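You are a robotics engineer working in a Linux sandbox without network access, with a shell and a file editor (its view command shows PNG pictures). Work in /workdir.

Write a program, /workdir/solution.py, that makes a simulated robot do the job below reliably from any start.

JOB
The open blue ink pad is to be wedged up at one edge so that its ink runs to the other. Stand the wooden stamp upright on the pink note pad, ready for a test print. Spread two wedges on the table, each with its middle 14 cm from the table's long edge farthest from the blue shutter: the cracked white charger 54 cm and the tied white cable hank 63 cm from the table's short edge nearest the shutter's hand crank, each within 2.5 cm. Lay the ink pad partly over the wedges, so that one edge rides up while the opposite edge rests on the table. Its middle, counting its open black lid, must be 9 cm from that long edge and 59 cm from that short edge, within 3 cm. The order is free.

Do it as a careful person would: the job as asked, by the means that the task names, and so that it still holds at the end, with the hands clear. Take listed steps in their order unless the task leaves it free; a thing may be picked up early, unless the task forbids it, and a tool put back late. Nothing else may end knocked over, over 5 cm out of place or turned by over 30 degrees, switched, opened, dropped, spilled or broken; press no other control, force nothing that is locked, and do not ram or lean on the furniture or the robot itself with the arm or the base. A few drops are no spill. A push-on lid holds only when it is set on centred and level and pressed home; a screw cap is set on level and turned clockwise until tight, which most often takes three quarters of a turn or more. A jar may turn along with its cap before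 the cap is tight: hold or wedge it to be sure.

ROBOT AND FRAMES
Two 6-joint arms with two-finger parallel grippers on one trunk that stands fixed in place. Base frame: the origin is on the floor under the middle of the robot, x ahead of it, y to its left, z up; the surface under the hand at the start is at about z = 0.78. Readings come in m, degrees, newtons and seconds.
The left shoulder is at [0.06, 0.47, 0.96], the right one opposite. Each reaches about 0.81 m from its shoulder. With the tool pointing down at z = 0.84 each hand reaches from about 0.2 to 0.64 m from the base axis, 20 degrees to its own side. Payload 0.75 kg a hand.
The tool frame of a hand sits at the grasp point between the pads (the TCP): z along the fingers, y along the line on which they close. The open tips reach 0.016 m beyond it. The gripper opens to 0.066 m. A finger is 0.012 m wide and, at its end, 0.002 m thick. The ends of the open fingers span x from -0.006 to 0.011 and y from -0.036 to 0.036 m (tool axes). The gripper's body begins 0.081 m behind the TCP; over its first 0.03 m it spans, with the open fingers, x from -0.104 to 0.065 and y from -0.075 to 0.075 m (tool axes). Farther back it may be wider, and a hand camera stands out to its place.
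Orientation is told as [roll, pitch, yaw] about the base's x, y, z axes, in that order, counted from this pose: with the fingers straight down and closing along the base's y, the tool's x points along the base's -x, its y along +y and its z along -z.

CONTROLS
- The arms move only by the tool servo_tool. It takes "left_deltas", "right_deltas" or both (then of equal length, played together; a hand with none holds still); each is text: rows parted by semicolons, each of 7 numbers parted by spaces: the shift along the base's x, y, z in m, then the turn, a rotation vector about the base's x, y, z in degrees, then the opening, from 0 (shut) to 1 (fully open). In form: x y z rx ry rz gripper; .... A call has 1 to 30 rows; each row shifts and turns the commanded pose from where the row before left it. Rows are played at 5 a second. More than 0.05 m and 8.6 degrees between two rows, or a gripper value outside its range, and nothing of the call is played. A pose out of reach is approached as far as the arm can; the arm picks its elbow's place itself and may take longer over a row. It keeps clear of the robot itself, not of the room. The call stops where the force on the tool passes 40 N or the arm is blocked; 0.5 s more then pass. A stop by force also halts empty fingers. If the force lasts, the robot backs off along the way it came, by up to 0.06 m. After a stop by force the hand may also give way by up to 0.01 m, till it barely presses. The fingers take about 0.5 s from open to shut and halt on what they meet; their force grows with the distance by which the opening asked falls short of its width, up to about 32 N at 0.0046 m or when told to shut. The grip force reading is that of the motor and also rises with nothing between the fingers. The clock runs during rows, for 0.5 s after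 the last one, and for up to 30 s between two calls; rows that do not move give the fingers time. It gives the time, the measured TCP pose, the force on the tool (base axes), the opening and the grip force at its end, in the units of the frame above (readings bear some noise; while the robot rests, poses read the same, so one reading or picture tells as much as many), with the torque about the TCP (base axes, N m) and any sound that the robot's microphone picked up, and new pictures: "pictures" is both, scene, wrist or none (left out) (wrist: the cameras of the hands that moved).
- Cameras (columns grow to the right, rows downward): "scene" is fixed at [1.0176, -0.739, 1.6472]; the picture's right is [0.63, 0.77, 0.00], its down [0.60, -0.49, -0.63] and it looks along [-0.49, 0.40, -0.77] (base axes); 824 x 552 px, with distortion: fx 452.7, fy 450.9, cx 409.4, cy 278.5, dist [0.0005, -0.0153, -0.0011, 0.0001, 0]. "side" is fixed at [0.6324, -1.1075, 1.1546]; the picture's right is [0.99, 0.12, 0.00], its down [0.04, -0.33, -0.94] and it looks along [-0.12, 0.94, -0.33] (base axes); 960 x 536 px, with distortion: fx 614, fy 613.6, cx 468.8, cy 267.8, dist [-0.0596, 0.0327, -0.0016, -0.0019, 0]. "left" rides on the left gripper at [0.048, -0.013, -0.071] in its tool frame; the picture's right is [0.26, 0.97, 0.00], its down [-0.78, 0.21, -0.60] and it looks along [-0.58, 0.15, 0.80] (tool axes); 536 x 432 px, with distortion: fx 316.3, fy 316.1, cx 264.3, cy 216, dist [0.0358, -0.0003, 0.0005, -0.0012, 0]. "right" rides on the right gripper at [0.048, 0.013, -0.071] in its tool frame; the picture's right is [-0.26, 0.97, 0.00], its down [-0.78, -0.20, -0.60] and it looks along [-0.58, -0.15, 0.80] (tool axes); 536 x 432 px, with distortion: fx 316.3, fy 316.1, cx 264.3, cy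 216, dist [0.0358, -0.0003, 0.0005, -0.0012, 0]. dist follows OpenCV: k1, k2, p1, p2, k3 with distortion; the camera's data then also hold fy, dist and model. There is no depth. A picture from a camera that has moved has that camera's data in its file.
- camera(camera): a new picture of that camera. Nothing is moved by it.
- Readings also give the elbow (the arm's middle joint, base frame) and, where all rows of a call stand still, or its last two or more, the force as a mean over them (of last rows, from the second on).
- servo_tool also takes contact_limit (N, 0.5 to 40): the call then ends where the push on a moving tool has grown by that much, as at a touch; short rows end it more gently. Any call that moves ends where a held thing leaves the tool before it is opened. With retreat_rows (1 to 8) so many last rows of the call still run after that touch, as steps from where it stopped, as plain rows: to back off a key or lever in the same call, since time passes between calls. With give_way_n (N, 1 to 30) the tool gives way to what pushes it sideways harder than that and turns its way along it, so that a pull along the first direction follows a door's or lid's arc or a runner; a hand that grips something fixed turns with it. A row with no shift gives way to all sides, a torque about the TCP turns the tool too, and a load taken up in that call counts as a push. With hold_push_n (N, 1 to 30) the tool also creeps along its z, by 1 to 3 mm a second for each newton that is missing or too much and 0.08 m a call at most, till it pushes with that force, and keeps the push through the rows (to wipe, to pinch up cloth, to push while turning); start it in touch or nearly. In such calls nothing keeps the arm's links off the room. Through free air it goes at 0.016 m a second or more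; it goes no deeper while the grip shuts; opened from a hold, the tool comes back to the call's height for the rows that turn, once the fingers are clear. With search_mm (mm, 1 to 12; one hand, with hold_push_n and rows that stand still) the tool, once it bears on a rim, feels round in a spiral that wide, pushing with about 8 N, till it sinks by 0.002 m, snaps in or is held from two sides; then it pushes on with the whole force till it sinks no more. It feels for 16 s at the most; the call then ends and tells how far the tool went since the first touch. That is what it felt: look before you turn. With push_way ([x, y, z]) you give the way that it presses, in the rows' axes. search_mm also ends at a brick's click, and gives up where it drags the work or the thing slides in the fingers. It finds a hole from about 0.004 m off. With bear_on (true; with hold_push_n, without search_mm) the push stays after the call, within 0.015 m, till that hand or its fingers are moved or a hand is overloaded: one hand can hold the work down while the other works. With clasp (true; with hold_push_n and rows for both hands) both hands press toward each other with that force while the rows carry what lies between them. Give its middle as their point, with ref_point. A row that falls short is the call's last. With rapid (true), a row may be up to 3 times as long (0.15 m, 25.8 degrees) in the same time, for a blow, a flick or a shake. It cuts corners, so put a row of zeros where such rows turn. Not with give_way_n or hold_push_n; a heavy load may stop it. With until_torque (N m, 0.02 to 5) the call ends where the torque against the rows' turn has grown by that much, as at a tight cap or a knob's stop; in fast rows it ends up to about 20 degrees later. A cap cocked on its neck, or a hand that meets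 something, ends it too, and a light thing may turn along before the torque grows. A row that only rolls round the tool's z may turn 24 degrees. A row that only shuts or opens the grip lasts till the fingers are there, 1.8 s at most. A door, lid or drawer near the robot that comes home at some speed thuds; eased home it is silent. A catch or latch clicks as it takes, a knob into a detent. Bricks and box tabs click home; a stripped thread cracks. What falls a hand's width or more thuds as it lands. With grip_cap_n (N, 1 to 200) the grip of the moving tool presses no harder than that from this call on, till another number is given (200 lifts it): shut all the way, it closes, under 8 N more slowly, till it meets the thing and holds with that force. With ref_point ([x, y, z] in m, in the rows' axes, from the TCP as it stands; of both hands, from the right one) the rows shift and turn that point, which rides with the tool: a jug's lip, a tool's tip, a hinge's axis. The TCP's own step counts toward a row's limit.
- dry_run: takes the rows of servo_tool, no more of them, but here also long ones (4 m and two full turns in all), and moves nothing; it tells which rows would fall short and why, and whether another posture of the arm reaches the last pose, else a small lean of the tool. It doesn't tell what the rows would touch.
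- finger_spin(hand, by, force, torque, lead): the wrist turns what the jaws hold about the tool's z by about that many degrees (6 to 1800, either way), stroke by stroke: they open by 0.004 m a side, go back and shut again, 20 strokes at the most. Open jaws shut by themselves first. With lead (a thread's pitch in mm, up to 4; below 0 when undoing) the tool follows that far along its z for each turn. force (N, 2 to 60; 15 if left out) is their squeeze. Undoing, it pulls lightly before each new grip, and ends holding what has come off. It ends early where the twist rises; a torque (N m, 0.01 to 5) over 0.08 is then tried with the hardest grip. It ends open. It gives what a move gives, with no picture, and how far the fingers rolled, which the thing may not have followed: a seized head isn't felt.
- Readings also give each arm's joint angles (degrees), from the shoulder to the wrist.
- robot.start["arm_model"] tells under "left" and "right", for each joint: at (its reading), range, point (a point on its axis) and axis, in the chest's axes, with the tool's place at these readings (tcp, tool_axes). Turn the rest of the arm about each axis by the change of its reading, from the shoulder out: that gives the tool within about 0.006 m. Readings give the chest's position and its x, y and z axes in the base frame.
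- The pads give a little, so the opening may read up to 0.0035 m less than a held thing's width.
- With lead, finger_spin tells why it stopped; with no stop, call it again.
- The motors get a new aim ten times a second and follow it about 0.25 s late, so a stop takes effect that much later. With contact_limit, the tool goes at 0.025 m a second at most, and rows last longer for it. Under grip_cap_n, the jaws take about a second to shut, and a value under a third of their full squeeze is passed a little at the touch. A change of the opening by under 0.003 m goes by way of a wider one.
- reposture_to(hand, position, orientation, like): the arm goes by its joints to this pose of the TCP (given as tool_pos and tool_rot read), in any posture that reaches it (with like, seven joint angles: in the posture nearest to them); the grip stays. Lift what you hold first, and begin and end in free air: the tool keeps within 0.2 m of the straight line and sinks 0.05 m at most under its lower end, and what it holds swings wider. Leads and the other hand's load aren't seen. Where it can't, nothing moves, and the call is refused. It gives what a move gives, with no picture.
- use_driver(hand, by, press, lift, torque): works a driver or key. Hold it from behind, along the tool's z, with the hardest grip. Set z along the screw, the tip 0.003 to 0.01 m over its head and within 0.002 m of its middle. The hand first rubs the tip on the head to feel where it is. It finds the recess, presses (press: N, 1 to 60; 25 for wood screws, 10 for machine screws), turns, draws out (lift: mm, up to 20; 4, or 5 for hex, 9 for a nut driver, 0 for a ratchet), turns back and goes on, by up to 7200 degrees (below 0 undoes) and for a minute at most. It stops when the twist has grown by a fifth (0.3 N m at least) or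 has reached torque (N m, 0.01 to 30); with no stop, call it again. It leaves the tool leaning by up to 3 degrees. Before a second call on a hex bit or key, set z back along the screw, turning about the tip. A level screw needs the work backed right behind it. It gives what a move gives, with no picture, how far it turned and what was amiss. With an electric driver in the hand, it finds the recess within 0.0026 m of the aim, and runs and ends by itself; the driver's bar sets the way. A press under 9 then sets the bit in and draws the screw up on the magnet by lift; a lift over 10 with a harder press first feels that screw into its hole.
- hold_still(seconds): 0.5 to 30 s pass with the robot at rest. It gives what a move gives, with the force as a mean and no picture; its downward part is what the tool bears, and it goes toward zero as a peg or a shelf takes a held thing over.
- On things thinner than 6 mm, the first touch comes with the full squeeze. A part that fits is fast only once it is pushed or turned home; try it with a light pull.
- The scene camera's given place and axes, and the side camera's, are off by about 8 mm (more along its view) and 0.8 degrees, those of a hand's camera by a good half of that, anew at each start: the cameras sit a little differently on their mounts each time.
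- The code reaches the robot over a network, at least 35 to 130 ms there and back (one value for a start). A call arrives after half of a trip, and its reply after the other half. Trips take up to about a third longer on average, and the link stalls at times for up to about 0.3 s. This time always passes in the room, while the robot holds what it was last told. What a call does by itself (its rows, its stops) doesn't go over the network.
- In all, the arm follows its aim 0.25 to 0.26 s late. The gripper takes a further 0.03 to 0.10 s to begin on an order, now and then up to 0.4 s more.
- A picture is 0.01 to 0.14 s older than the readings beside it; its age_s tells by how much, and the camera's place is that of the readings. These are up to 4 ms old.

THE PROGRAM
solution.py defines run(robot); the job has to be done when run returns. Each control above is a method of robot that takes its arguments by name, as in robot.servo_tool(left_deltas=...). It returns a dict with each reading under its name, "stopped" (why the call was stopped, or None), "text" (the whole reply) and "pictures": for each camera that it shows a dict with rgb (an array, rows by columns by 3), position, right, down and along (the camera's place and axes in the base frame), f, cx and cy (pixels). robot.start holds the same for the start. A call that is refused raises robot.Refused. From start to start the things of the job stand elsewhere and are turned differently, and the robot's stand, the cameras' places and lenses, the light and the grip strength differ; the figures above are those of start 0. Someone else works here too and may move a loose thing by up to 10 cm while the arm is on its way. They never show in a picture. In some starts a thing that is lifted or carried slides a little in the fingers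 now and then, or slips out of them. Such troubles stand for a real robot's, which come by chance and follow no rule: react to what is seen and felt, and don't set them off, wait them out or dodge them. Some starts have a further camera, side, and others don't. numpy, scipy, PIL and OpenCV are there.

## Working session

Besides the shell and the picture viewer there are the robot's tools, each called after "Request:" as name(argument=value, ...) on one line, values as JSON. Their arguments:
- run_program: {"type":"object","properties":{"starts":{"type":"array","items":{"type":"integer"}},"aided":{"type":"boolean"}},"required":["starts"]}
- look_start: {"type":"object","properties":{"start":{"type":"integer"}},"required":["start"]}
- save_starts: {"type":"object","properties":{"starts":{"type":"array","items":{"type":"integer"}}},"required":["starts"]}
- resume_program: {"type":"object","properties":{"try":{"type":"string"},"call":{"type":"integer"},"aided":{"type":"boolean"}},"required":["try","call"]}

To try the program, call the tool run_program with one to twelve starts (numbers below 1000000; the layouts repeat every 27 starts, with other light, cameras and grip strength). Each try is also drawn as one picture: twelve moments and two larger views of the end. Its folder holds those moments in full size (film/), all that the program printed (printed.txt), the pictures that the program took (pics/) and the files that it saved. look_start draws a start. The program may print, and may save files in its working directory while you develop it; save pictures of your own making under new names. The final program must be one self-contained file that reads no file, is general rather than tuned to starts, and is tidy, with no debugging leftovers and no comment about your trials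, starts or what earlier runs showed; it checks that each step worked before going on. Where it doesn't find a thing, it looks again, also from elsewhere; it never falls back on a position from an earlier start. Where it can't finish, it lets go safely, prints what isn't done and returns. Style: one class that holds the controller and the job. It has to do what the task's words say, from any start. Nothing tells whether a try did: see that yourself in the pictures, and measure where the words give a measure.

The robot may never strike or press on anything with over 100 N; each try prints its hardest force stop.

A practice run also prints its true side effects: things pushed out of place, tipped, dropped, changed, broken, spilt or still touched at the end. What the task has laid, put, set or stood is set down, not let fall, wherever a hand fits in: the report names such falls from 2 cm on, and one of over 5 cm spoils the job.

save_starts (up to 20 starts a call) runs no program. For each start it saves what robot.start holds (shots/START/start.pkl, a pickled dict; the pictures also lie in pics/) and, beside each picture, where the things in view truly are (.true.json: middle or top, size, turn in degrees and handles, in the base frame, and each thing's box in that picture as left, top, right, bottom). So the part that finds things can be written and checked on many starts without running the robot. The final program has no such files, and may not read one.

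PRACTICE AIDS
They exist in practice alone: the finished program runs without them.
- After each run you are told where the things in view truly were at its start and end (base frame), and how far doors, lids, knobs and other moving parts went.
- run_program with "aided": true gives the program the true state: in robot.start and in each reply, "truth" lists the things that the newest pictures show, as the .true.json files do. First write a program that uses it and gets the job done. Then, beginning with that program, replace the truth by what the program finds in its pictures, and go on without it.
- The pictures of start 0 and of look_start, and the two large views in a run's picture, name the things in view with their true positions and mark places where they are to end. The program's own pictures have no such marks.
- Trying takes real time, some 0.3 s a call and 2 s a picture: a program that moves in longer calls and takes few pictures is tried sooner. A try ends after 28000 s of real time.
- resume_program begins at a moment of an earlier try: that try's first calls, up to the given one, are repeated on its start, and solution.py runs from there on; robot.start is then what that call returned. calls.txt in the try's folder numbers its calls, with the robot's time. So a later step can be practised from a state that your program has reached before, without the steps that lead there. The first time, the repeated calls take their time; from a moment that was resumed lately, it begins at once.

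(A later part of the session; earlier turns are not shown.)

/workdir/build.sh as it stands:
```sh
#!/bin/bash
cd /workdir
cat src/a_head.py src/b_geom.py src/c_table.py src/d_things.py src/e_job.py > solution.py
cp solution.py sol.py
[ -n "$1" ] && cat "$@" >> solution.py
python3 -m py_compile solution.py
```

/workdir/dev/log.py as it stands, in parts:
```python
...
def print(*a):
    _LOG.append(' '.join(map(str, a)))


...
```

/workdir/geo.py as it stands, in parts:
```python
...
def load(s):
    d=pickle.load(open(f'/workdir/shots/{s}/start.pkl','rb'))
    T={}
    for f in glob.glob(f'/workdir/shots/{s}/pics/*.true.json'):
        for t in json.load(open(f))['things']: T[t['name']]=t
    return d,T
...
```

```bash
cd /workdir && sed -n 1,330p src/e_job.py
```

```text
# ---------------------------------------------------------------- the controller and the job

class InkPadJob:
    """Spreads the wedges, stands the stamp on the notes and lays the ink pad over the wedges.

    Poses are true poses in the table's frame. The hands find theirs from the table's grain.
    """

    def __init__(self, robot):
        self.robot = robot
        self.centre = np.zeros(3)
        self.scene = self.map = None
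        self.poses = {}
        self.tries = Counter()
        self.pad_strayed = False
        self.arms = [self.make_arm(name) for name in ('left', 'right')]
        self.read(robot.start)

    # ------------------------------------------------------------ arms

    def make_arm(self, name):
        model, chest = self.robot.start['arm_model'][name], np.array(self.robot.start['chest position'])
        axes = np.array(model['axis'])[JOINTS]
        return SimpleNamespace(
            name=name, axes=axes / np.linalg.norm(axes, axis=1, keepdims=True), q0=np.radians(model['at'])[JOINTS],
            points=np.array(model['point'])[JOINTS] + chest, limits=np.radians(model['range'])[JOINTS],
            p0=np.array(model['tcp']) + chest, R0=Rotation.from_matrix(np.array(model['tool_axes']).T).as_matrix(),
            lag=np.zeros(6), aim=None, order=FULL_OPENING, mount=None, postures=[], errors=[], weights=None, load=None)

    def read(self, reply):
        for arm in self.arms:
            arm.p = np.array(reply[f'{arm.name}_tool_pos'])
            arm.R = Rotation.from_euler('xyz', reply[f'{arm.name}_tool_rot'], degrees=True).as_matrix() @ TOOL_DOWN
            arm.q = joint_angles(arm, arm.p, arm.R, np.radians(reply[f'{arm.name}_joint angles'])[JOINTS])
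            arm.opening = reply[f'{arm.name}_opening']

    def error(self, arm, q):
        """The shift and the turn that take the read tool pose to the true one."""
        error = error_kernel(arm, [q], arm.postures) @ arm.weights if arm.postures else np.zeros(6)
        return error[:3] - self.centre, turn(error[3:])

    def learn_error(self, arm, p, R):
        arm.postures.append(arm.q)
        arm.errors.append(np.r_[p + self.centre - arm.p, turn_between(arm.R, R)])
        noise = np.diag(np.tile(np.repeat([0.001, 0.004], 3), len(arm.errors)) ** 2)
        arm.weights = np.linalg.solve(error_kernel(arm, arm.postures, arm.postures) + noise, np.concatenate(arm.errors))

    def hand(self, arm, q=None):
        """The true pose of the hand, now or in a posture."""
        p, R = (arm.p, arm.R) if q is None else tool_pose(arm, q)[:2]
        shift, twist = self.error(arm, arm.q if q is None else q)
        return p + shift, twist @ R

    def posture(self, arm, p, R):
        """Joint angles for a true pose, with the wrist bent down; a pose out of reach is drawn toward the shoulder."""
        wrist = p + self.centre - HAND_LENGTH * R[:, 2] - arm.points[1]
        heading = -np.arctan2(wrist[1], wrist[0])
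        q = np.array([heading, 0.3, 1.4, 0.0, 1.2, heading + np.arctan2(-R[0, 1], R[1, 1])])
        for _ in range(2):
            shift, twist = self.error(arm, q)
            at, axes = p - shift, twist.T @ R
            wrist = at - HAND_LENGTH * axes[:, 2] - arm.points[1]
            excess = max(0.0, 1 - np.sqrt(REACH ** 2 - wrist[2] ** 2) / np.linalg.norm(wrist[:2]))
            q = joint_angles(arm, at - excess * wrist * (1, 1, 0), axes, q)
            if np.sin(q[4]) < 0:
                q[3:] = q[3] + np.pi, -q[4], q[5] + np.pi
        return np.clip((q + np.pi) % (2 * np.pi) - np.pi, *(arm.limits + 0.6 * LIMIT_MARGINS).T)

    def play(self, arm, rows, **options):
        for start in range(0, len(rows), 30):
            text = ';'.join(' '.join(f'{value:.5f}' for value in (*row, arm.order / FULL_OPENING))
                            for row in rows[start:start + 30])
            reply = self.robot.servo_tool(**{f'{arm.name}_deltas': text}, **options)
            self.read(reply)
            if reply['stopped']:
                arm.lag = FRICTION_LAG * (0, 1, 0, 0, 0, 0)
                raise RuntimeError(f'the {arm.name} arm stopped: {reply["stopped"]}')
        return reply

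    def rows_to(self, arm, q):
        """Rows that take the arm's aim on to that for a posture."""
        before, arm.aim = arm.aim, aim_for(arm, q)
        row = np.r_[arm.aim[0] - before[0], np.degrees(turn_between(before[1], arm.aim[1]))]
        parts = int(max(np.linalg.norm(row[:3]) / 0.045, np.linalg.norm(row[3:]) / 8)) + 1
        return [row / parts] * parts

    def follow(self, arm, way, retries=8):
        """Go through the postures. Where the elbow is nearly straight, mere friction may read as a force stop."""
        q, arm.aim, rows = arm.q, aim_for(arm, arm.q), []
        way = [q, *way]
        for ahead in way[1:]:
            arm.lag = np.clip(arm.lag + 15 * (ahead - q), -FRICTION_LAG, FRICTION_LAG)
            q, rows = ahead, rows + self.rows_to(arm, ahead)
        try:
            self.play(arm, rows + [np.zeros(6)])
        except RuntimeError as stop:
            done = np.linalg.norm(np.array(way) - arm.q, axis=1).argmin() + 1
            if not retries or 'force' not in str(stop) or min(q[2] for q in way[:done][-4:]) > BENT_ELBOW:
                raise
            self.follow(arm, way[done:] or way[-1:], retries - 1)

    def move(self, arm, *poses, step=0.025):
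        """Go through the poses in straight lines."""
        way = [arm.q]
        for pose in poses:
            way += straight_line(arm, way[-1], self.posture(arm, *pose), step)
        self.follow(arm, way[1:])
        if arm.q[4] < 0 or np.linalg.norm(arm.p - tool_pose(arm, way[-1])[0]) > 0.06:
            raise RuntimeError(f'the {arm.name} arm has not followed')

    def settle(self, arm, p, R):
        """Correct what is left of a move's error, in free air."""
        for _ in range(2):
            at, axes = self.hand(arm)
            if np.linalg.norm((at - p) * (1, 1, 0.5)) > 0.002 or np.linalg.norm(turn_between(axes, R)) > 0.02:
                self.move(arm, (p, R))

    def descend(self, arm, p, R, within):
        """Go slowly down to a pose, and follow up where friction keeps the hand above it."""
        for _ in range(3):
            self.move(arm, (p, R), step=0.004)
            if self.hand(arm)[0][2] - p[2] < within:
                break

    def touch_down(self, arm, p, R):
        """Descend to a pose just beyond a touch, and take the push off again."""
        self.descend(arm, p, R, 0.0065)
        arm.lag = np.zeros(6)
        self.play(arm, self.rows_to(arm, arm.q) + [np.zeros(6)])

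    def unwind(self, arm):
        """Lift a hand whose wrist has flipped over, and turn the wrist back."""
        self.play(arm, [np.r_[0.02 * UP, 0, 0, 0]] * int(max(1, (TABLE_Z + 0.3 - arm.p[2]) / 0.02)))
        q = self.posture(arm, self.hand(arm)[0], TOOL_DOWN)
        p, R, _ = tool_pose(arm, q)
        angles = Rotation.from_matrix(R @ TOOL_DOWN).as_euler('xyz', degrees=True)
        self.read(self.robot.reposture_to(hand=arm.name, position=p.tolist(), orientation=angles.tolist(),
                                          like=np.insert(np.degrees(q), 2, 0).tolist()))
        arm.lag = np.zeros(6)

    def grip(self, arm, opening):
        if opening != arm.order:
            arm.order = opening
            self.play(arm, [np.zeros(6)] * 3)

    def obstacles(self, *ignored):
        stand = np.array([-TABLE[0] / 2 - 0.22, 0, TABLE_Z]), np.eye(3), np.array([0.2, 1.0, 0.07])
        return [stand] + [solid for name, pose in self.poses.items() if name not in (*ignored, 'sheet')
                          for solid in solids(name, pose)]

    def route_gap(self, arm, postures, obstacles):
        """The least room around the hand and its load on the way through the postures."""
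        least = 1.0
        for q_from, q_to in zip(postures, postures[1:]):
            p_from, p_to = self.hand(arm, q_from)[0], self.hand(arm, q_to)[0]
            twist = self.error(arm, (q_from + q_to) / 2)[1]
            count = int(max(np.linalg.norm(p_to - p_from), 0.1 * abs(q_to - q_from).max()) / 0.015) + 2
            for share in np.linspace(0, 1, count):
                p, R = p_from + share * (p_to - p_from), twist @ tool_pose(arm, q_from + share * (q_to - q_from))[1]
                least = min(least, hand_gap(p, R, max(arm.order, arm.opening), obstacles))
                if arm.load:
                    points = arm.load.points @ R.T + p
                    least = min(least, gap(points, obstacles), points[:, 2].min() - TABLE_Z)
        return least

    def route(self, arm, p, R):
        """Waypoints of the lowest clear way from the hand's pose to another."""
        at, axes = self.hand(arm)
        obstacles = self.obstacles(arm.load.name) if arm.load else self.obstacles()
        margin = 0.012 if arm.load else 0.02
        aside = np.cross(UP, p - at) / (np.linalg.norm((p - at)[:2]) + 0.02)
        options = []
        for rise in (0.0, 0.008, 0.016, 0.028, 0.045, 0.07, 0.1, 0.14):
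            a, b = (np.r_[end[:2], max(at[2], p[2]) + rise] for end in (at, p))
            q_a, q_b = self.posture(arm, a, axes), self.posture(arm, b, R)
            for detour in (0.0, 0.05, -0.05, 0.1, -0.1) if arm.load else (0.0,):
                via = [((a + b) / 2 + detour * aside, self.hand(arm, (q_a + q_b) / 2)[1])] if detour else []
                room = self.route_gap(arm, [q_a, *(self.posture(arm, *pose) for pose in via), q_b], obstacles)
                options.append((room, [(a, axes), *via, (b, R), (p, R)]))
                if room >= margin:
                    return options[-1][1]
        return max(options, key=first)[1]

    def travel(self, arm, p, R):
        self.move(arm, *self.route(arm, p, R))

    def park(self, arm):
        p = arm.points[1] * (1, 0.7, 1) + (0.17, 0, 0.06) - self.centre
        if np.linalg.norm(self.hand(arm)[0] - p) > 0.03:
            self.travel(arm, p, yawed(np.arctan2(-0.3 * arm.points[1][1], 0.3)) @ TOOL_DOWN)
        self.grip(arm, FULL_OPENING)

    def clear_away(self):
        for arm in self.arms:
            self.park(arm)
        return True

    # ------------------------------------------------------------ seeing

    def scene_view(self):
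        view = make_view(self.robot.camera(camera='scene')['pictures']['scene'])
        return moved(view, self.scene.R, self.scene.C) if self.scene else view

    def map_table(self):
        for _ in range(4):
            found = find_table(self.scene_view())
            if found:
                self.scene, self.centre = found
                self.map = top_view(self.scene, GROUND)
                return
        raise RuntimeError('the table was not found')

    def hand_view(self, arm):
        """A picture from the hand, at its true pose and with the fingers and their load blanked."""
        view = make_view(self.play(arm, [np.zeros(6)], pictures='wrist')['pictures'][arm.name])
        mount = moved(view, arm.R.T @ view.R, (view.C - arm.p) @ arm.R)
        if not arm.mount and arm.order == FULL_OPENING:
            arm.mount = find_mount(mount, arm.opening)
            if arm.mount:
                arm.postures, arm.errors = [], []
        mount = arm.mount or mount
        p, R = self.hand(arm)
        view = moved(view, R @ mount.R, p + R @ mount.C)
        found = locate(view, self.map, p, (0.02, 0.006) if arm.postures else (0.05, 0.012))
        if found:
            R = found.R @ mount.R.T
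            self.learn_error(arm, found.C - R @ mount.C, R)
            p, R = self.hand(arm)
            view = moved(view, R @ mount.R, p + R @ mount.C)
        hiders = fingers(arm.opening) + ([arm.load.points] if arm.load else [])
        return blanked(view, [points @ R.T + p for points in hiders])

    def view_from_above(self, arm, place):
        """Go where the hand's camera has a good view of the place, and take it."""
        for other in self.arms:
            if other is not arm:
                self.park(other)
        away = place[:2] + self.centre[:2] - arm.points[1][:2]
        axes = yawed(np.arctan2(away[1], away[0]))
        self.grip(arm, FULL_OPENING)
        for back, height in ((0.045, 0.13), (0.07, 0.17), (0.02, 0.2)):
            known = len(arm.postures)
            offset = -max(back, np.linalg.norm(away) - 0.53), -0.018 * np.sign(arm.points[1][1]), height
            self.travel(arm, place[:3] + axes @ offset, axes @ TOOL_DOWN)
            view = self.hand_view(arm)
            if arm.mount and len(arm.postures) != known:
                break
        return view

    def look_at(self, arm, name):
        """Update a thing's pose from above, aiming anew while it shows elsewhere; tells whether it was there."""
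        for _ in range(3):
            aim = landmark(name, self.poses[name])
            if not self.inspect(self.view_from_above(arm, aim), name):
                return False
            if np.linalg.norm(landmark(name, self.poses[name]) - aim) < 0.03:
                break
        return True

    def rests(self, name):
        """The ways in which a thing may rest, as (z, roll, pitch)."""
        return {'pad': [ON_BOX, FLAT, WEDGED, *LEANING], 'stamp': [FLAT, LYING]}.get(name, [FLAT])

    def on_notes(self, pose, within=0.038):
        notes = self.poses.get('notes')
        return notes is not None and abs((pose[:3] - notes[:3]) @ axes_of(notes))[:2].max() < within

    def rest_stamp(self, view, pose):
        """The stamp's pose, raised where its block or its knob rests on the notes."""
        foot, knob = (NOTES_HEIGHT * self.on_notes(pose[:3] + axes_of(pose) @ (0, 0, z), 0.04) for z in (0.01, 0.062))
        raised = pose + (0, 0, foot, (foot - knob) / 0.052, 0, 0)
        return refine(view, 'stamp', raised, (0.006, 0.006, 0, 0, 0, 0.1))[1] if foot or knob else pose

    def spot(self, view, name, hiders, near=None, rests=None, trust=0.0):
        """A thing's pose in a view, or None. It is sought near a pose or all over the table.

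        Where its known pose is borne out or hidden, that is tried too and favoured by trust.
        """
        view = blanked(view, [body for other in hiders if other in self.poses and other not in (name, 'notes')
                              and (name, other) != ('pad', 'box') for body in bodies(other, self.poses[other])])
        low, high = (-TABLE / 2, TABLE / 2) if near is None else (near[:2] - 0.14, near[:2] + 0.14)
        fit, pose = max((search(view, name, low, high, rest) for rest in rests or self.rests(name)), key=first)
        if fit > 0 and name == 'pad' and not rests:
            pose = rest_pad(view, pose)
        if fit > 0 and name == 'stamp':
            pose = self.rest_stamp(view, pose)
        options = [(FOUND, None)]
        if fit > 0 and likeness(view, name, pose[None])[0] > FOUND:
            options.append((likeness(view, name, pose[None], hidden=UNSEEN)[0], pose))
        if name in self.poses:
            fit, pose = refine(view, name, self.poses[name], hidden=UNSEEN, pull=0.003)
            options.append((fit + trust, pose))
        pose = max(options, key=first)[1]
        return read_print(view, pose) if name == 'charger' and pose is not None else pose

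    def note(self, name, pose):
        if pose is None:
            self.poses.pop(name, None)
            return
        self.poses[name] = pose
        if name == 'pad' and pose[2] > TABLE_Z + 0.75 * BOX_HEIGHT and not self.pad_strayed:
            self.poses['box'] = np.r_[pose[:2], TABLE_Z, 0, 0, pose[5]]

    def inspect(self, view, name, trust=0.0):
        """Update a thing's pose from a hand's view, or forget it; tells whether it was there."""
        known = self.poses[name]
        self.note(name, self.spot(view, name, self.poses, known, [known[2:5]] if trust else None, trust))
        return name in self.poses

    def survey(self):
        """Check all poses with the scene camera, and have the hands look for what has moved or doesn't show."""
        self.clear_away()
        view, fresh, hiders, doubts = self.scene_view(), not self.poses, ['box'], {}
        for name in ('stack', 'pad', 'sheet', 'notes', 'stamp', 'charger', 'hank'):
            known, movable = self.poses.get(name), name not in ('stack', 'sheet')
            if known is None or movable:
                rests = [ON_BOX] if fresh and name == 'pad' else self.rests(name)
                pose = self.spot(view, name, hiders, rests=rests, trust=0.1)
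                if not movable or (fresh and pose is not None):
                    self.note(name, pose)
                elif known is None or pose is None:
                    doubts[name] = [hint for hint in (known, pose) if hint is not None]
                elif self.shift(name, known, pose) > 0.012:
                    doubts[name] = [known, pose] if self.shift(name, known, pose) > 0.05 else [pose, known]
            hiders.append(name)
        for name, hints in doubts.items():
            self.seek(name, hints)
```

```bash
cd /workdir && sed -n 330,660p src/e_job.py
```

```text
    def shift(self, name, a, b):
        """How far the place where a thing is gripped lies apart in two of its poses."""
        point = getattr(MODELS[name], 'grip', (0, 0, 0))
        return np.linalg.norm(a[:3] + axes_of(a) @ point - b[:3] - axes_of(b) @ point)

    def nearest_arm(self, place):
        return min(self.arms, key=lambda arm: np.linalg.norm(place[:2] + self.centre[:2] - arm.points[1][:2]))

    def seek(self, name, hints):
        """Look for a thing with the hands' cameras: at the hinted poses, then all over the near side of the table."""
        for hint in hints:
            self.poses[name] = hint
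            if self.look_at(self.nearest_arm(hint), name):
                return
        for y, x in product((-0.4, -0.2, 0.0, 0.2, 0.4), (-0.28, -0.1)):
            place = np.array([x, y, TABLE_Z + 0.1])
            arm = self.nearest_arm(place)
            self.note(name, self.spot(self.view_from_above(arm, place), name, self.poses))
            if name in self.poses and self.look_at(arm, name):
                return

    # ------------------------------------------------------------ where things belong

    def pad_lead(self, wedge, pose, yaw=PAD_YAW):
        """How far ahead of its target the pad's middle must lie, at this yaw, to bear on a wedge at a pose."""
        crest = MODELS[wedge].crest @ axes_of(pose).T + pose[:3]
        ahead = (crest[:, :2] - TARGETS['pad']) @ (np.cos(yaw), np.sin(yaw))
        return ahead.min() - SPANS[wedge] + 0.055 * np.cos(PAD_TILT) - 0.008 * np.sin(PAD_TILT)

    def pad_goal(self):
        """The pad's pose with its foot on the table and its underside on both wedges as they lie."""
        options = []
        for yaw in PAD_YAW + np.linspace(-0.2, 0.2, 41):
            leads = [self.pad_lead(wedge, self.poses[wedge], yaw) for wedge in SPANS]
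            options.append((np.ptp(leads) + 0.01 * abs(yaw - PAD_YAW), (yaw, np.mean(leads))))
        yaw, lead = min(options, key=first)[1]
        offset = yawed(yaw) @ (lead + 0.008 * np.sin(PAD_TILT), 0.004, 0.055 * np.sin(PAD_TILT))
        return np.r_[np.r_[TARGETS['pad'], TABLE_Z] + offset, 0, -PAD_TILT, yaw]

    def is_done(self, name):
        if any(needed not in self.poses for needed in (name, *SUPPORTS[name])):
            return False
        pose, slack = self.poses[name], 0.002 * self.tries[name]
        if name == 'stamp':
            return pose[3] < 1 and self.on_notes(pose, within=0.014)
        miss = np.linalg.norm((pose[:3] + axes_of(pose) @ (0, 0, 0.008))[:2] - TARGETS[name])
        if name != 'pad':
            return miss < 0.019 and (abs(self.pad_lead(name, pose)) < 0.004 + slack or self.is_done('pad'))
        goal = self.pad_goal()
        offset, axes = (pose - goal)[:3] @ yawed(goal[5]), yawed(goal[5]).T @ axes_of(pose)
        square = abs(offset[0]) < 0.007 + slack and abs(axes[1, 0]) < 0.2
        tilted = -0.45 < axes[0, 2] < -0.17 and abs(axes[1, 2]) < 0.06 + 10 * slack
        footed = bodies(name, pose)[0][:, 2].min() < TABLE_Z + 0.005
        return miss < 0.022 and square and tilted and footed and not self.pad_strayed

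    def goals(self, name):
        """Poses that finish a thing, each with a cost."""
        if name == 'stamp':
            angles = np.arange(16) * np.pi / 8
            return [(0.3 * np.sin(2 * angle) ** 2, self.poses['notes'] + (0, 0, NOTES_HEIGHT, 0, 0, angle)) for angle in angles]
        if name == 'pad':
            goal = self.pad_goal()
            return [(0.0, goal), (1.0, np.r_[goal[:4], -goal[4], goal[5] + np.pi])]
        charger, goals = name == 'charger', []
        for square, skew in product(np.arange(0, 6, np.pi / 2 if charger else np.pi), (0, 0.2, -0.2, 0.4, -0.4)):
            pose = np.r_[TARGETS[name], TABLE_Z, 0, 0, PAD_YAW + square + skew]
            ahead = -self.pad_lead(name, pose)
            inward = max(0.0, np.sin(square + skew) if charger else -8 * skew)
            if abs(ahead) < 0.013:
                pose[:3] += yawed(PAD_YAW) @ (ahead, 0, 0)
                goals.append((4 * skew ** 2 + (ahead / 0.025) ** 2 + 0.3 * inward, pose))
        return goals

    def rest_stops(self, name):
        """Poses in which a thing can wait where both hands reach it."""
        zone = [(np.r_[TARGETS['pad'] + (0.02, 0), TABLE_Z], np.eye(3), np.array([0.1, 0.1, 0.1]))]
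        stops, rest = [], LYING if self.poses[name][3] > 1 else FLAT
        for place in grid((-0.31, -0.35), (-0.08, 0.4), 0.05, TABLE_Z).reshape(-1, 3):
            far = [np.linalg.norm(place[:2] + self.centre[:2] - arm.points[1][:2]) for arm in self.arms]
            for yaw in (0.0, np.pi) if name == 'pad' else np.arange(8) * np.pi / 4:
                pose = np.r_[place[:2], rest, yaw]
                points = np.concatenate(bodies(name, pose))
                if np.linalg.norm(place[:2] - self.poses[name][:2]) > 0.04 and gap(points, self.obstacles(name)) > 0.025:
                    if name in ('charger', 'hank') or gap(points, zone) > 0:
                        stops.append((10 * (np.linalg.norm(place[:2] - TARGETS['pad']) if name == 'pad' else max(far)), pose))
        return sorted(stops, key=first)[:80]

    # ------------------------------------------------------------ planning a grasp

    def grasps(self, name):
        """Costs, places and axes of the hand around a thing, and the poses into which shutting it turns the thing."""
        model, pose = MODELS[name], self.poses[name]
        axes, grasps = axes_of(pose), []
        if name == 'pad':
            for (cost, point, heading), flip in product(model.lid_walls, (0, np.pi)):
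                R = axes @ yawed(heading + flip) @ TOOL_DOWN
                grasps.append((cost, pose[:3] + axes @ point - R @ TIP, R, pose))
            return grasps
        sides, rolls = model.sides, (0, 0.13, -0.13, 0.26, -0.26)
        if name == 'stamp':
            sides, rolls = sides if pose[3] > 1 else [(0.0, k * np.pi / 6, 0.003, 0) for k in range(6)], (0,)
        middle, tips = pose[:3] + axes @ model.grip, np.concatenate(fingers(model.opening)) - TIP
        for (cost, heading, floor, short), flip, pitch, roll, skew in product(
                sides, (0, np.pi), np.linspace(-0.92, 0.92, 17), rolls, model.skews):
            R = yawed(pose[5] + heading + flip + skew) @ turn((roll, 0, 0)) @ turn((0, pitch, 0)) @ TOOL_DOWN
            along = yawed(pose[5] + heading)[:, 0]
            point = middle - along * np.sign(along @ R[:, 2]) * max(0, short - model.width / 2 * np.tan(abs(skew)))
            depth = min(0.0 if short else 0.022, (point[2] + (tips @ R[2]).min() - TABLE_Z - floor) / -R[2, 2])
            cost += (pitch / 0.8) ** 2 + (roll / 0.26) ** 2 + (0.5 + 2 * abs(skew) / max(model.skews) if skew else 0)
            if depth > (-0.006 if heading or short else 0) and (abs(pitch) > 0.5 or not short):
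                grasps.append((cost, point + depth * R[:, 2] - R @ TIP, R, twisted(pose, point, skew)))
        return grasps

    def stretch_cost(self, arm, p, R):
        shift, twist = self.error(arm, arm.postures[-1] if arm.postures else arm.q)
        stretch = np.linalg.norm(p - shift - HAND_LENGTH * R[..., 2] @ twist - arm.points[1], axis=-1)
        return np.where(stretch < REACH, np.interp(stretch, (0.555, 0.568, 0.576, REACH), (0, 0.3, 1.5, 3.5)), np.inf)

    def pose_cost(self, arm, name, p, R, obstacles):
        """The cost of a hand's pose for its lack of room and for its posture."""
        backs = (0.003 if name == 'pad' else 0.0, 0.025, 0.05)
        room = min(hand_gap(p - back * R[:, 2], R, MODELS[name].opening, obstacles) for back in backs)
        if room < 0.004:
            return np.inf
        q = self.posture(arm, p, R)
        at, axes = self.hand(arm, q)
        reached = np.linalg.norm(at - p) < 0.003 and np.linalg.norm(turn_between(axes, R)) < 0.02
        if not reached or q[4] < 0.3 or (q != q.clip(*(arm.limits + LIMIT_MARGINS).T)).any():
            return np.inf
        return (max(0, 0.02 - room) / 0.014) ** 2 + 0.5 * (q[5] / np.pi) ** 2 + 0.2 * q[3] ** 2 + 4 * max(0, 0.5 - q[4]) ** 2

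    def plan(self, name, goals, arms):
        """The cheapest way to take a thing to one of the goals, or None."""
        obstacles, beside = self.obstacles(name), self.obstacles(name, *SUPPORTS[name])
        goals = [(cost, goal) for cost, goal in goals if gap(np.concatenate(bodies(name, goal)), beside) > 0.005]
        if not goals:
            return None
        costs, places, turns, held = map(np.array, zip(*self.grasps(name)))
        ends = np.array([goal for _, goal in goals])
        changes = axes_of(ends)[:, None] @ axes_of(held).transpose(0, 2, 1)
        ends, end_turns = (changes @ (places - held[:, :3])[..., None])[..., 0] + ends[:, None, :3], changes @ turns
        awkward = 0.5 * (np.arccos(-end_turns[..., 2, 2].clip(-1, 1)) / 0.8) ** 2
        if name == 'pad':
            awkward += 60 * (ends[..., 2].max() - ends[..., 2])
        best = None
        for arm in arms:
            totals = costs + self.stretch_cost(arm, places, turns) + self.stretch_cost(arm, ends, end_turns) + awkward
            totals += np.array([[cost] for cost, _ in goals])
            picks, tried = {}, 0
            for i, j in zip(*np.unravel_index(np.argsort(totals, axis=None), totals.shape)):
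                if totals[i, j] >= (best.cost if best else np.inf) or tried > 200:
                    break
                if j not in picks:
                    picks[j] = self.pose_cost(arm, name, places[j], turns[j], obstacles)
                cost = totals[i, j] + picks[j]
                if cost < (best.cost if best else np.inf):
                    cost, tried = cost + self.pose_cost(arm, name, ends[i, j], end_turns[i, j], obstacles), tried + 1
                if cost < (best.cost if best else np.inf):
                    best = SimpleNamespace(cost=cost, name=name, arm=arm, pick=(places[j], turns[j], held[j]),
                                           goal=goals[i][1])
        return best

    # ------------------------------------------------------------ moving a thing

    def transfer(self, plan, goals):
        """Look at the goal and at the thing, take the thing there and look at the result."""
        arm, name = plan.arm, plan.name
        self.tries[name] += 1
        view = self.view_from_above(arm, plan.goal)
        for support in SUPPORTS[name] if goals == self.goals else ():
            if not self.inspect(view, support, trust=0.02):
                raise RuntimeError(f'the {support} is not where it was')
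        if not self.look_at(arm, name):
            raise RuntimeError(f'the {name} is not where it was')
        plan = self.plan(name, goals(name), [arm])
        if not plan:
            raise RuntimeError(f'the {arm.name} hand cannot move the {name} from where it is')
        self.pick(arm, name, *plan.pick)
        self.put(arm, name, self.carry(arm, name, plan.goal))
        self.look_at(arm, name)

    def pick(self, arm, name, p, R, held):
        model, planned = MODELS[name], self.poses[name]
        self.travel(arm, p - 0.065 * R[:, 2] + 0.015 * R[:, 0], R)
        if not self.inspect(self.hand_view(arm), name, trust=min(0.1 * self.tries[name], 0.4)):
            raise RuntimeError(f'the {name} is not where it was')
        pose = self.poses[name]
        change = axes_of(pose) @ axes_of(planned).T
        if self.shift(name, planned, pose) > 0.012 or np.linalg.norm(turn_between(np.eye(3), change)) > 0.25:
            self.look_at(arm, name)
            raise RuntimeError(f'the {name} has moved')
        p, R = pose[:3] + change @ (p - planned[:3]), change @ R
        self.grip(arm, model.opening)
        near = p - (0.02 if name == 'pad' else 0.035) * R[:, 2]
        self.move(arm, (near, R), step=0.012)
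        self.settle(arm, near, R)
        if name == 'pad':
            self.touch_down(arm, p + 0.004 * R[:, 2], R)
        else:
            self.descend(arm, p, R, 0.004)
        self.grip(arm, 0.0)
        if not 0.4 * model.width < arm.opening < model.width + 0.012:
            raise RuntimeError(f'the fingers missed the {name}')
        (at, axes), pose = self.hand(arm), pose + held - planned
        pose[:2] += axes[:2, 1] * (axes[:, 1] @ (at + axes @ TIP - p - R @ TIP))
        points = np.concatenate(bodies(name, pose))
        arm.load = SimpleNamespace(name=name, points=(points - at) @ axes, p=(pose[:3] - at) @ axes,
                                   R=axes.T @ axes_of(pose))
        self.move(arm, (at + 0.02 * UP, axes), step=0.006)
        self.check_hold(arm)

    def check_hold(self, arm):
        if arm.opening < 0.4 * MODELS[arm.load.name].width:
            raise RuntimeError(f'the {arm.load.name} has left the fingers')

    def holding(self, arm, pose, lift=0.0):
        """The hand's pose when its load is at a pose."""
        R = axes_of(pose) @ arm.load.R.T
        return pose[:3] + lift * UP - R @ arm.load.p, R

    def carry(self, arm, name, goal):
        """Bring the load over its goal and return that; where the notes have moved, the goal moves with them."""
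        for _ in range(4):
            level = np.r_[goal[:3], goal[3:5] * (name != 'pad'), goal[5]]
            self.travel(arm, *self.holding(arm, level, 0.035 if name == 'pad' else 0.018))
            view = self.hand_view(arm)
            self.check_hold(arm)
            if name != 'stamp' or not self.on_notes(goal):
                break
            notes, found = self.poses['notes'], self.inspect(view, 'notes', trust=0.1)
            if found and self.on_notes(goal, within=0.012):
                self.poses['notes'] = notes
                break
            obstacles = self.obstacles(name)
            options = [(cost + self.pose_cost(arm, name, *self.holding(arm, pose), obstacles), pose)
                       for cost, pose in (self.goals(name) if found else ())]
            goal = min(options + [(100, self.poses[name])], key=first)[1]
        return goal

    def put(self, arm, name, goal):
        self.move(arm, self.holding(arm, goal, 0.012), step=0.008)
        self.settle(arm, *self.holding(arm, goal, 0.012))
        self.touch_down(arm, *self.holding(arm, goal, 0.0 if name == 'pad' else -0.003))
        self.poses[name] = goal.copy()
        self.pad_strayed &= name != 'pad'
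        self.let_go(arm, 0.016 if name == 'pad' else MODELS[name].opening)

    def let_go(self, arm, opening):
        arm.load = None
        self.grip(arm, opening)
        p, R = self.hand(arm)
        self.move(arm, (p - 0.05 * R[:, 2], R), step=0.01)

    def recover(self, arm):
        """After a mishap: set down what is still held, get the fingers clear and look where the load has gone."""
        if arm.q[4] < 0:
            self.unwind(arm)
        (p, R), load = self.hand(arm), arm.load
        if load and arm.opening > 0.4 * MODELS[load.name].width:
            points, obstacles, drop = load.points @ R.T + p, self.obstacles(load.name), 0.0
            while gap(points - drop * UP, obstacles) > 0.001 and points[:, 2].min() - drop > TABLE_Z:
                drop += 0.001
            self.move(arm, (p - drop * UP, R), step=0.005)
        if arm.order < FULL_OPENING or p[2] < TABLE_Z + 0.1:
            self.let_go(arm, min(FULL_OPENING, arm.opening + 0.015))
        if load:
            self.pad_strayed |= load.name == 'pad'
            self.seek(load.name, [np.r_[(p + R @ load.p)[:2], FLAT, 0]])

    # ------------------------------------------------------------ the job

    def undone(self):
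        return [name for name in ('charger', 'hank', 'stamp', 'pad') if not self.is_done(name)]

    def step(self):
        """Move one thing on: to its goal or, where none can go there, to a rest stop. Tells whether one could move."""
        undone = self.undone()
        covered = 'pad' in self.poses and np.linalg.norm(self.poses['pad'][:2] - TARGETS['pad']) < 0.12
        wedged = 'charger' not in undone and 'hank' not in undone and not (covered and self.pad_strayed)
        ready = [name for name in undone if name in self.poses and (wedged or name != 'pad')
                 and (name != 'stamp' or 'notes' in self.poses)]
        plans = [plan for plan in (self.plan(name, self.goals(name), self.arms) for name in ready) if plan]
        plans = [plan for plan in plans if plan.name != 'pad'] or plans
        if plans:
            self.transfer(next((plan for plan in plans if plan.cost < 3.5), plans[0]), self.goals)
            return True
        for name in (['pad'] if covered and not wedged else []) + ready:
            plan = self.plan(name, self.rest_stops(name), self.arms)
            if plan:
                self.transfer(plan, self.rest_stops)
                return True
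        return False

    def advance(self):
        """Check everything and move one thing on; tells whether there is nothing more to do."""
        if not self.scene:
            self.clear_away()
            self.map_table()
        self.survey()
        return not self.undone() or not self.step()

    def persist(self, action, attempts):
        """Repeat an action, recovering from mishaps, until it tells that it has finished."""
        for _ in range(attempts):
            try:
                for arm in self.arms:
                    self.recover(arm)
                if action():
                    return
            except (RuntimeError, ValueError, self.robot.Refused) as mishap:
                print(f'Looking again, because {mishap}.')

    def run(self):
        self.persist(self.advance, 24)
        self.persist(self.clear_away, 3)
        print(f'Not done: {", ".join(self.undone())}.' if self.undone() else 'The job is done.')


def run(robot):
    InkPadJob(robot).run()
```

```bash
cd /workdir && cat dev/log.py dev/drop.py t36.py
```

```text
# ======== DEV
import pickle, time as _time
_NAMES = {'pad': ('ink pad', 0), 'notes': ('sticky notes', 0), 'stamp': ('rubber stamp', 0),
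          'charger': ('cracked wall charger', -90), 'hank': ('tied cable hank', 90)}


_LOG = []
_print = print


def print(*a):
    _LOG.append(' '.join(map(str, a)))


class Spy:
    def __init__(self, robot):
        self._r, self.start, self.Refused = robot, robot.start, robot.Refused
        self.truth, self.n, self.last, self.t = {}, 0, robot.start, 0.0
        self.note(robot.start)

    def note(self, reply):
        self.last = reply
        self.t = reply.get('time_s', self.t)
        for t in reply.get('truth') or []:
            self.truth[t['name']] = t

    def __getattr__(self, name):
        def call(**kw):
            reply = getattr(self._r, name)(**kw)
            self.n += 1
            self.note(reply)
            if reply.get('stopped'):
                print(f'  [{self.n}] STOP', reply['stopped'])
            for line in reply.get('text', '').split('\n'):
                if 'sound' in line or 'thud' in line:
                    print(f'  [{self.n}]', line[:150])
            return reply
        return call


_locate = locate
_LIKE = [0]
VERBOSE = False


def locate(view, *a):
    r = _locate(view, *a)
    _LIKE[0] = 1 if r else -1
    return r


class Dev(InkPadJob):
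    records, moves = [], []

    def say(self, *a):
        print(f'[{self.robot.n} {self.robot.t:.0f}s]', *a)

    def fmt(self, name, pose):
        if pose is None:
            return 'None'
        mid = pose[:3] + axes_of(pose) @ (0, 0, {'pad': .008, 'notes': .005, 'stamp': .039, 'charger': .013, 'hank': .008}.get(name, 0))
        s = '%.0f %.0f %.0f r%.0f p%.0f y%.0f' % (*(1000 * (mid - TABLE_Z * UP)), *np.degrees(pose[3:5]), (np.degrees(pose[5]) + 180) % 360 - 180)
        t = self.robot.truth.get(_NAMES.get(name, ('', 0))[0])
        if t and 'packing table' in self.robot.truth:
            c = np.array(t['centre']) - np.r_[self.robot.truth['packing table']['top'][:2], 0]
            s += ' | err %.0f %.0f %.0f y%.0f tilt%s' % (*(1000 * (mid - c)), (np.degrees(pose[5]) - t['yaw'] - _NAMES[name][1] + 180) % 360 - 180, t['tilt'])
        return s

    def spot(self, view, name, hiders, near=None, rests=None, trust=0.0):
        known = self.poses.get(name)
        pose = super().spot(view, name, hiders, near, rests, trust)
        hand = view.rgb.shape[1] < 700
        if hand or pose is None or (known is not None and self.shift(name, known, pose) > 0.008):
            v = blanked(view, [body for other in hiders if other in self.poses and other not in (name, 'notes') and (name, other) != ('pad', 'box') for body in bodies(other, self.poses[other])])
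            at = pose if pose is not None else known
            fits = [likeness(v, name, at[None], hidden=h)[0] for h in (0, UNSEEN)] if at is not None else [0, 0]
            self.say('  spot', 'hand' if hand else 'scene', name, '%.2f/%.2f' % tuple(fits), self.fmt(name, pose), 'loc %.2f' % _LIKE[0] if hand else '')
        return pose

    def hand_view(self, arm, *a, **k):
        _LIKE[0] = 0
        view = super().hand_view(arm, *a, **k)
        self.records.append(dict(n=self.robot.n, arm=arm.name, R=view.R, C=view.C, rgb=view.rgb.astype(np.uint8), f=view.f, c=view.c, dist=view.dist,
                                 hand=self.hand(arm), opening=arm.opening, poses={k: v.copy() for k, v in self.poses.items()}, truth=dict(self.robot.truth),
                                 like=_LIKE[0], q=arm.q, read=(arm.p, arm.R), load=arm.load and vars(arm.load)))
        return view

    def score(self):
        self.robot.camera(camera='scene')
        T = self.robot.truth
        if 'packing table' not in T:
            return
        at = {k: np.array(T[n]['centre']) - np.r_[T['packing table']['top'][:2], TABLE_Z] for k, (n, _) in _NAMES.items() if n in T}
        out = ['%s %.0f,%.0f z%.0f t%s y%.0f' % (k, *(1000 * (at[k][:2] - (TARGETS[k] if k in TARGETS else at['notes'][:2]))), 1000 * at[k][2], T[_NAMES[k][0]]['tilt'], T[_NAMES[k][0]]['yaw'] + _NAMES[k][1])
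               for k in ('charger', 'hank', 'stamp', 'pad') if k in at]
        print('SCORE', ' | '.join(out))

    def survey(self):
        first = not self.poses
        super().survey()
        self.say('survey', '; '.join(f'{n} {self.fmt(n, self.poses.get(n))}' for n in _NAMES if first or n in self.undone()), 'undone', self.undone())

    def move(self, arm, *poses, **k):
        q0 = arm.q
        try:
            super().move(arm, *poses, **k)
        except RuntimeError:
            self.say('    MOVE FAILED', arm.name, 'from', np.round(np.degrees(q0)), 'via', [np.round(np.degrees(self.posture(arm, *x))).tolist() for x in poses], 'at', self.robot.last.get(arm.name + '_joint angles'),
                     'off', np.round(1000 * (arm.p - arm.aim[0])), np.round(np.degrees(turn_between(arm.aim[1], arm.R))), 'F', self.robot.last.get(arm.name + '_ft_force'), self.robot.last['text'][:300].replace('\n', ' '))
            raise
        p, R = self.hand(arm)
        e, a = 1000 * (p - poses[-1][0]), np.degrees(turn_between(poses[-1][1], R))
        self.moves.append(np.r_[e, a, 1000 * np.linalg.norm(poses[-1][0] - self.hand(arm, q0)[0]), np.degrees(arm.q[5] - q0[5]), np.linalg.norm(self.hand(arm, self.posture(arm, *poses[-1]))[0] - poses[-1][0]), self.robot.n])
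        if VERBOSE or np.linalg.norm(e) > 14 or np.linalg.norm(a) > 4:
            self.say('    move', arm.name, np.round(1000 * poses[-1][0]), 'err', np.round(e), np.round(a, 1), 'q', np.round(np.degrees(arm.q)),
                     'want', np.round(np.degrees(self.posture(arm, *poses[-1]))), 'F', self.robot.last.get(arm.name + '_ft_force'), 'o %.4f' % arm.opening)

    def descend(self, arm, p, R, within):
        n, before = self.robot.n, self.hand(arm)[0] - p
        super().descend(arm, p, R, within)
        at, axes = self.hand(arm)
        self.say('  descend', arm.load.name if arm.load else 'empty', 'x%d' % (self.robot.n - n), 'from', np.round(1000 * before), 'err', np.round(1000 * (at - p)), np.round(np.degrees(turn_between(R, axes)), 1), 'F', self.robot.last.get(arm.name + '_ft_force'))

    def pick(self, arm, name, p, R, held):
        skew = held[5] - self.poses[name][5]
        self.say('pick', name, arm.name, 'skew %.0f' % np.degrees(skew), 'lean %.0f roll %.0f' % (np.degrees(np.arccos(min(1, -R[2, 2]))), np.degrees(np.arcsin(R[2, 1]))), np.round(np.degrees(self.posture(arm, p, R))))
        super().pick(arm, name, p, R, held)
        self.say('  held %.4f' % arm.opening)

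    def put(self, arm, name, goal):
        self.say('put', name, self.fmt(name, goal).split('|')[0])
        super().put(arm, name, goal)

    def let_go(self, arm, opening, *a):
        self.say('  let go from %.4f' % arm.opening, 'F', self.robot.last.get(arm.name + '_ft_force'))
        super().let_go(arm, opening, *a)


def run(robot):
    job = Dev(Spy(robot))
    t = _time.process_time()
    try:
        job.run()
    finally:
        print('cpu %.0f s, robot %.0f s, calls %d' % (_time.process_time() - t, job.robot.t, job.robot.n))
        job.score()
        open('log.txt', 'w').write('\n'.join(_LOG) + '\n')
        _print('\n'.join(line[:150] for line in _LOG if line[0] not in '[ ' or 'STOP' in line or 'thud' in line)[-900:])
        pickle.dump(dict(records=job.records, moves=job.moves, centre=job.centre, scene=job.scene and (job.scene.R, job.scene.C), map=job.map), open('records.pkl', 'wb'))


class Dev(Dev):
    """Lets things go on the way, to practise the recovery."""
    DROPS = None

    def let_go(self, arm, opening):
        if getattr(self, 'fake', False):
            opening, self.fake = arm.order, False
        super().let_go(arm, opening)

    def travel(self, arm, p, R):
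        if self.DROPS is None:
            self.DROPS = dict(PLAN[int(1e4 * abs(self.robot.start['left_tool_pos'][0])) % len(PLAN)])
            print('plan', self.DROPS)
        name = arm.load and arm.load.name
        if name not in self.DROPS:
            return super().travel(arm, p, R)
        share, lean = self.DROPS.pop(name)
        way = self.route(arm, p, R)
        a, b = way[0], way[-2]
        mid = a[0] + share * (b[0] - a[0]), turn(share * turn_between(a[1], b[1])) @ a[1]
        self.move(arm, a, mid)
        if lean:
            self.move(arm, (mid[0], turn(lean * (mid[1] @ arm.load.R)[:, 0]) @ mid[1]))
        self.grip(arm, 0.03 if name == 'pad' else FULL_OPENING)
        self.robot.camera(camera='scene')
        t = self.robot.truth[_NAMES[name][0]]
        print('DROPPED', name, share, np.round(1000 * (np.array(t['centre']) - self.centre)), 'tilt', t['tilt'], 'yaw', t['yaw'])
        arm.opening, real = 0.0, arm.opening
        self.fake = True
        raise RuntimeError('forced drop')


PLAN = [dict(pad=(0.15, 0), stamp=(0.4, 0.6)), dict(pad=(0.3, 0), stamp=(0.2, -0.6)), dict(pad=(0.45, 0), stamp=(0.7, 0.6)),
        dict(pad=(0.6, 0), stamp=(0.5, -0.6)), dict(pad=(0.8, 0), stamp=(0.9, 0.6))]
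PLAN = [dict(pad=(0.22, 0)), dict(pad=(0.3, 0)), dict(pad=(0.37, 0))]
import numpy as np, glob, os, sys, pickle, time, recs, sol as S
from types import SimpleNamespace as NS
from multiprocessing import Pool
from t17 import setup
def cases():
    out=[]
    for run in sorted(glob.glob('runs/02[3-7]_*')+glob.glob('runs/03[2-9]_*')):
        if not os.path.exists(run+'/records.pkl'): continue
        D=recs.loadrec(run)
        for r in D['records']:
            t=r['truth'].get('ink pad')
            if not t or r['load'] or 'packing table' not in r['truth']: continue
            c=np.array(t['centre'])-np.r_[r['truth']['packing table']['top'][:2],0]
            v=NS(R=r['R'],C=r['C'],rgb=r['rgb'],f=r['f'],c=r['c'],dist=r['dist'],memo={})
            px=S.project(v,c+S.yawed(np.radians(t['yaw']))@(0,-.037,0))
            if not S.inside(v,px,90) or np.linalg.norm(c-v.C)>.33 or r['hand'][0][2]-c[2]<.06: continue
            out.append((run[5:],r,c,t))
    return out
J=setup(0)
def one(k):
    run,r,c,t=C[k]
    v=NS(R=r['R'],C=r['C'],rgb=r['rgb'].astype(np.float32),f=r['f'],c=r['c'],dist=r['dist'],memo={})
    p,R=r['hand']; v=S.blanked(v,[q@R.T+p for q in S.fingers(r['opening'])])
    J.poses={k:p for k,p in r['poses'].items() if k!='pad'}
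    t0=time.process_time(); pose=J.spot(v,'pad',J.poses,np.r_[c,0,0,0])
    if pose is None: return 999,0,0,0,0
    mid=pose[:3]+S.axes_of(pose)@(0,0,.008)
    return 1000*np.linalg.norm(mid-c),1000*(mid-c)[2],np.degrees(np.arccos(S.axes_of(pose)[2,2])),S.likeness(v,'pad',pose[None],hidden=S.UNSEEN)[0],time.process_time()-t0
if os.path.exists('/tmp/padcases.pkl'): C=pickle.load(open('/tmp/padcases.pkl','rb'))
else:
    C=cases(); rng=np.random.default_rng(0)
    C=[c for c in C if (c[3]['tilt']>3 and np.linalg.norm(c[2][:2]-S.TARGETS['pad'])>.02) or rng.random()<.3]
    pickle.dump(C,open('/tmp/padcases.pkl','wb'))
if __name__=='__main__':
    with Pool(2) as P: R=P.map(one,range(len(C)))
    e=np.array(R); print(len(C),'bad>8:',(e[:,0]>8).sum(),'median %.1f'%np.median(e[:,0]),'cpu %.2f'%e[:,4].mean())
    for (run,r,c,t),x in zip(C,R):
        if x[0]>8: print(run,r['n'],np.round(1000*(c-(0,0,.78))),'tilt',t['tilt'],'yaw',t['yaw'],'-> err %.0f dz %.0f tilt %.0f fit %.2f'%x[:4])
```

```bash
cd /workdir && ls runs | tr '\n' ' ' | cut -c1-3000; echo; grep -l "left the fingers\|leaves\|slipped" runs/*/log.txt | head -40; nproc
```

```text
003_start8 004_start7 005_start7 006_start7 007_start7 008_start7 009_start7 010_start7 011_start4 011_start7 012_start1 012_start2 012_start4 012_start7 013_start1 013_start7 014_start1 014_start7 015_start1 015_start10 015_start5 015_start7 016_start0 016_start11 016_start12 016_start13 016_start14 016_start3 016_start6 016_start9 017_start15 017_start16 017_start17 017_start18 017_start19 017_start20 017_start21 017_start22 017_start23 017_start24 017_start25 017_start26 018_start15 018_start25 018_start5 019_start18 019_start5 020_start1 020_start18 020_start5 021_start1 021_start2 021_start4 021_start7 021_start8 022_start7 023_start1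 023_start2 023_start7 023_start8 024_start10 024_start12 024_start13 024_start14 024_start19 024_start3 025_start12 025_start13 025_start14 025_start19 025_start3 026_start12 027_start12 028_start18 028_start5 029_start18 029_start25 029_start5 029_start9 030_start5 031_start5 032_start30 032_start32 032_start36 032_start40 032_start42 032_start49 032_start50 032_start51 033_start50 034_start5 035_start12 035_start39 035_start41 

2
```

```bash
cd /workdir && ./build.sh && time python3 t36.py
```

```text
114 bad>8: 46 median 2.8 cpu 2.24
023_start1 130 [-180.  238.   69.] tilt 0 yaw 0.0 -> err 70 dz -61 tilt 0 fit 0.78
023_start1 148 [-176.  237.   69.] tilt 0 yaw -1.0 -> err 71 dz -61 tilt 0 fit 0.78
023_start1 172 [-311.   55.   21.] tilt 14 yaw 10.0 -> err 999 dz 0 tilt 0 fit 0.00
023_start2 134 [-262.    5.   24.] tilt 13 yaw -5.0 -> err 999 dz 0 tilt 0 fit 0.00
023_start2 227 [-291.   30.   23.] tilt 16 yaw -176.0 -> err 11 dz 10 tilt 19 fit 0.65
023_start2 231 [-291.   30.   23.] tilt 16 yaw -176.0 -> err 999 dz 0 tilt 0 fit 0.00
023_start7 128 [-307.  128.   22.] tilt 16 yaw 7.0 -> err 999 dz 0 tilt 0 fit 0.00
023_start8 146 [-293.   47.   25.] tilt 12 yaw -13.0 -> err 999 dz 0 tilt 0 fit 0.00
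024_start12 42 [-257.  185.   69.] tilt 0 yaw 0.0 -> err 63 dz -47 tilt 10 fit 0.70
024_start12 134 [-257.  184.   69.] tilt 0 yaw 0.0 -> err 39 dz -34 tilt 23 fit 0.78
024_start12 150 [-286.   42.   24.] tilt 18 yaw 6.0 -> err 999 dz 0 tilt 0 fit 0.00
024_start12 160 [-286.   42.   24.] tilt 18 yaw 6.0 -> err 999 dz 0 tilt 0 fit 0.00
024_start13 130 [-180.  243.   69.] tilt 0 yaw 0.0 -> err 72 dz -61 tilt 0 fit 0.79
024_start13 146 [-185.  145.   52.] tilt 31 yaw 24.0 -> err 30 dz -24 tilt 14 fit 0.66
024_start13 178 [-152.  131.   42.] tilt 29 yaw 6.0 -> err 999 dz 0 tilt 0 fit 0.00
024_start13 180 [-152.  131.   42.] tilt 29 yaw 6.0 -> err 999 dz 0 tilt 0 fit 0.00
024_start13 191 [-151.  131.   42.] tilt 29 yaw 5.0 -> err 999 dz 0 tilt 0 fit 0.00
024_start14 105 [-141.  200.   69.] tilt 0 yaw 0.0 -> err 71 dz -61 tilt 0 fit 0.78
024_start14 122 [-186.  113.   61.] tilt 24 yaw -5.0 -> err 31 dz -27 tilt 17 fit 0.74
024_start14 126 [-186.  113.   61.] tilt 24 yaw -5.0 -> err 999 dz 0 tilt 0 fit 0.00
024_start14 128 [-186.  113.   61.] tilt 24 yaw -5.0 -> err 45 dz -40 tilt 12 fit 0.75
024_start3 226 [-180.  325.   69.] tilt 0 yaw 0.0 -> err 60 dz -51 tilt 7 fit 0.78
024_start3 280 [-223.  185.    8.] tilt 0 yaw -3.0 -> err 999 dz 0 tilt 0 fit 0.00
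025_start12 130 [-257.  185.   69.] tilt 0 yaw 0.0 -> err 36 dz -31 tilt 24 fit 0.77
025_start12 143 [-270.  115.   62.] tilt 24 yaw 7.0 -> err 46 dz -45 tilt 6 fit 0.76
025_start12 147 [-270.  115.   62.] tilt 24 yaw 7.0 -> err 38 dz -36 tilt 11 fit 0.69
025_start12 149 [-270.  115.   62.] tilt 24 yaw 7.0 -> err 55 dz -54 tilt nan fit 0.76
025_start13 153 [-180.  243.   69.] tilt 0 yaw 0.0 -> err 62 dz -54 tilt 5 fit 0.78
025_start14 106 [-176.   33.   26.] tilt 12 yaw -4.0 -> err 13 dz -12 tilt 5 fit 0.77
025_start19 100 [-176.   11.   23.] tilt 12 yaw 16.0 -> err 999 dz 0 tilt 0 fit 0.00
025_start19 123 [-176.   11.   23.] tilt 12 yaw 16.0 -> err 9 dz -8 tilt 5 fit 0.83
025_start3 101 [-204.  203.   41.] tilt 28 yaw 0.0 -> err 9 dz -8 tilt 21 fit 0.76
032_start49 24 [-261.  200.   69.] tilt 0 yaw 0.0 -> err 75 dz -33 tilt 18 fit 0.64
032_start49 105 [-261.  200.   69.] tilt 0 yaw 0.0 -> err 72 dz -61 tilt 0 fit 0.78
035_start12 78 [-257.  185.   69.] tilt 0 yaw 0.0 -> err 63 dz -54 tilt 4 fit 0.78
035_start12 91 [-271.  112.   61.] tilt 23 yaw 9.0 -> err 51 dz -48 tilt 4 fit 0.68
035_start12 93 [-271.  112.   61.] tilt 23 yaw 9.0 -> err 30 dz -30 tilt 16 fit 0.84
035_start12 97 [-271.  112.   61.] tilt 23 yaw 9.0 -> err 49 dz -46 tilt 5 fit 0.71
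035_start12 99 [-271.  112.   61.] tilt 23 yaw 9.0 -> err 43 dz -43 tilt 7 fit 0.84
035_start39 47 [-257.  185.   69.] tilt 0 yaw 0.0 -> err 49 dz -37 tilt 21 fit 0.63
035_start39 80 [-257.  185.   69.] tilt 0 yaw 0.0 -> err 39 dz -34 tilt 22 fit 0.78
035_start39 93 [-267.  130.   69.] tilt 30 yaw 3.0 -> err 33 dz -31 tilt 32 fit 0.51
035_start39 101 [-267.  130.   69.] tilt 30 yaw 3.0 -> err 37 dz -37 tilt 18 fit 0.76
035_start39 103 [-267.  130.   69.] tilt 30 yaw 3.0 -> err 48 dz -48 tilt 11 fit 0.77
035_start41 91 [-182.   43.   29.] tilt 17 yaw 3.0 -> err 16 dz 9 tilt 24 fit 0.61
035_start41 103 [-182.   43.   29.] tilt 17 yaw 3.0 -> err 9 dz -9 tilt 9 fit 0.83/workdir/t36.py:28: RuntimeWarning: invalid value encountered in arccos
  return 1000*np.linalg.norm(mid-c),1000*(mid-c)[2],np.degrees(np.arccos(S.axes_of(pose)[2,2])),S.likeness(v,'pad',pose[None],hidden=S.UNSEEN)[0],time.process_time()-t0

real	2m38.844s
user	4m48.373s
sys	0m6.138s
```

```bash
cd /workdir && cat > t37.py <<'EOF'
import pickle, numpy as np, cv2, sol as S
from types import SimpleNamespace as NS
C=pickle.load(open('/tmp/padcases.pkl','rb'))
sel=[c for c in C if c[3]['tilt']>20 and c[2][2]>0.78+0.05]
ims=[]
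for run,r,c,t in sel:
    im=r['rgb'][...,::-1].copy()
    cv2.putText(im,f"{run} {r['n']} z{1000*(r['hand'][0][2]-.78):.0f}",(5,20),0,0.6,(0,0,255),2)
    ims.append(cv2.resize(im,None,fx=.7,fy=.7))
while len(ims)%4: ims.append(ims[0]*0)
cv2.imwrite('v/bridge.png',np.vstack([np.hstack(ims[i:i+4]) for i in range(0,len(ims),4)]))
print(len(sel))
EOF
python3 t37.py
```

```text
17
```

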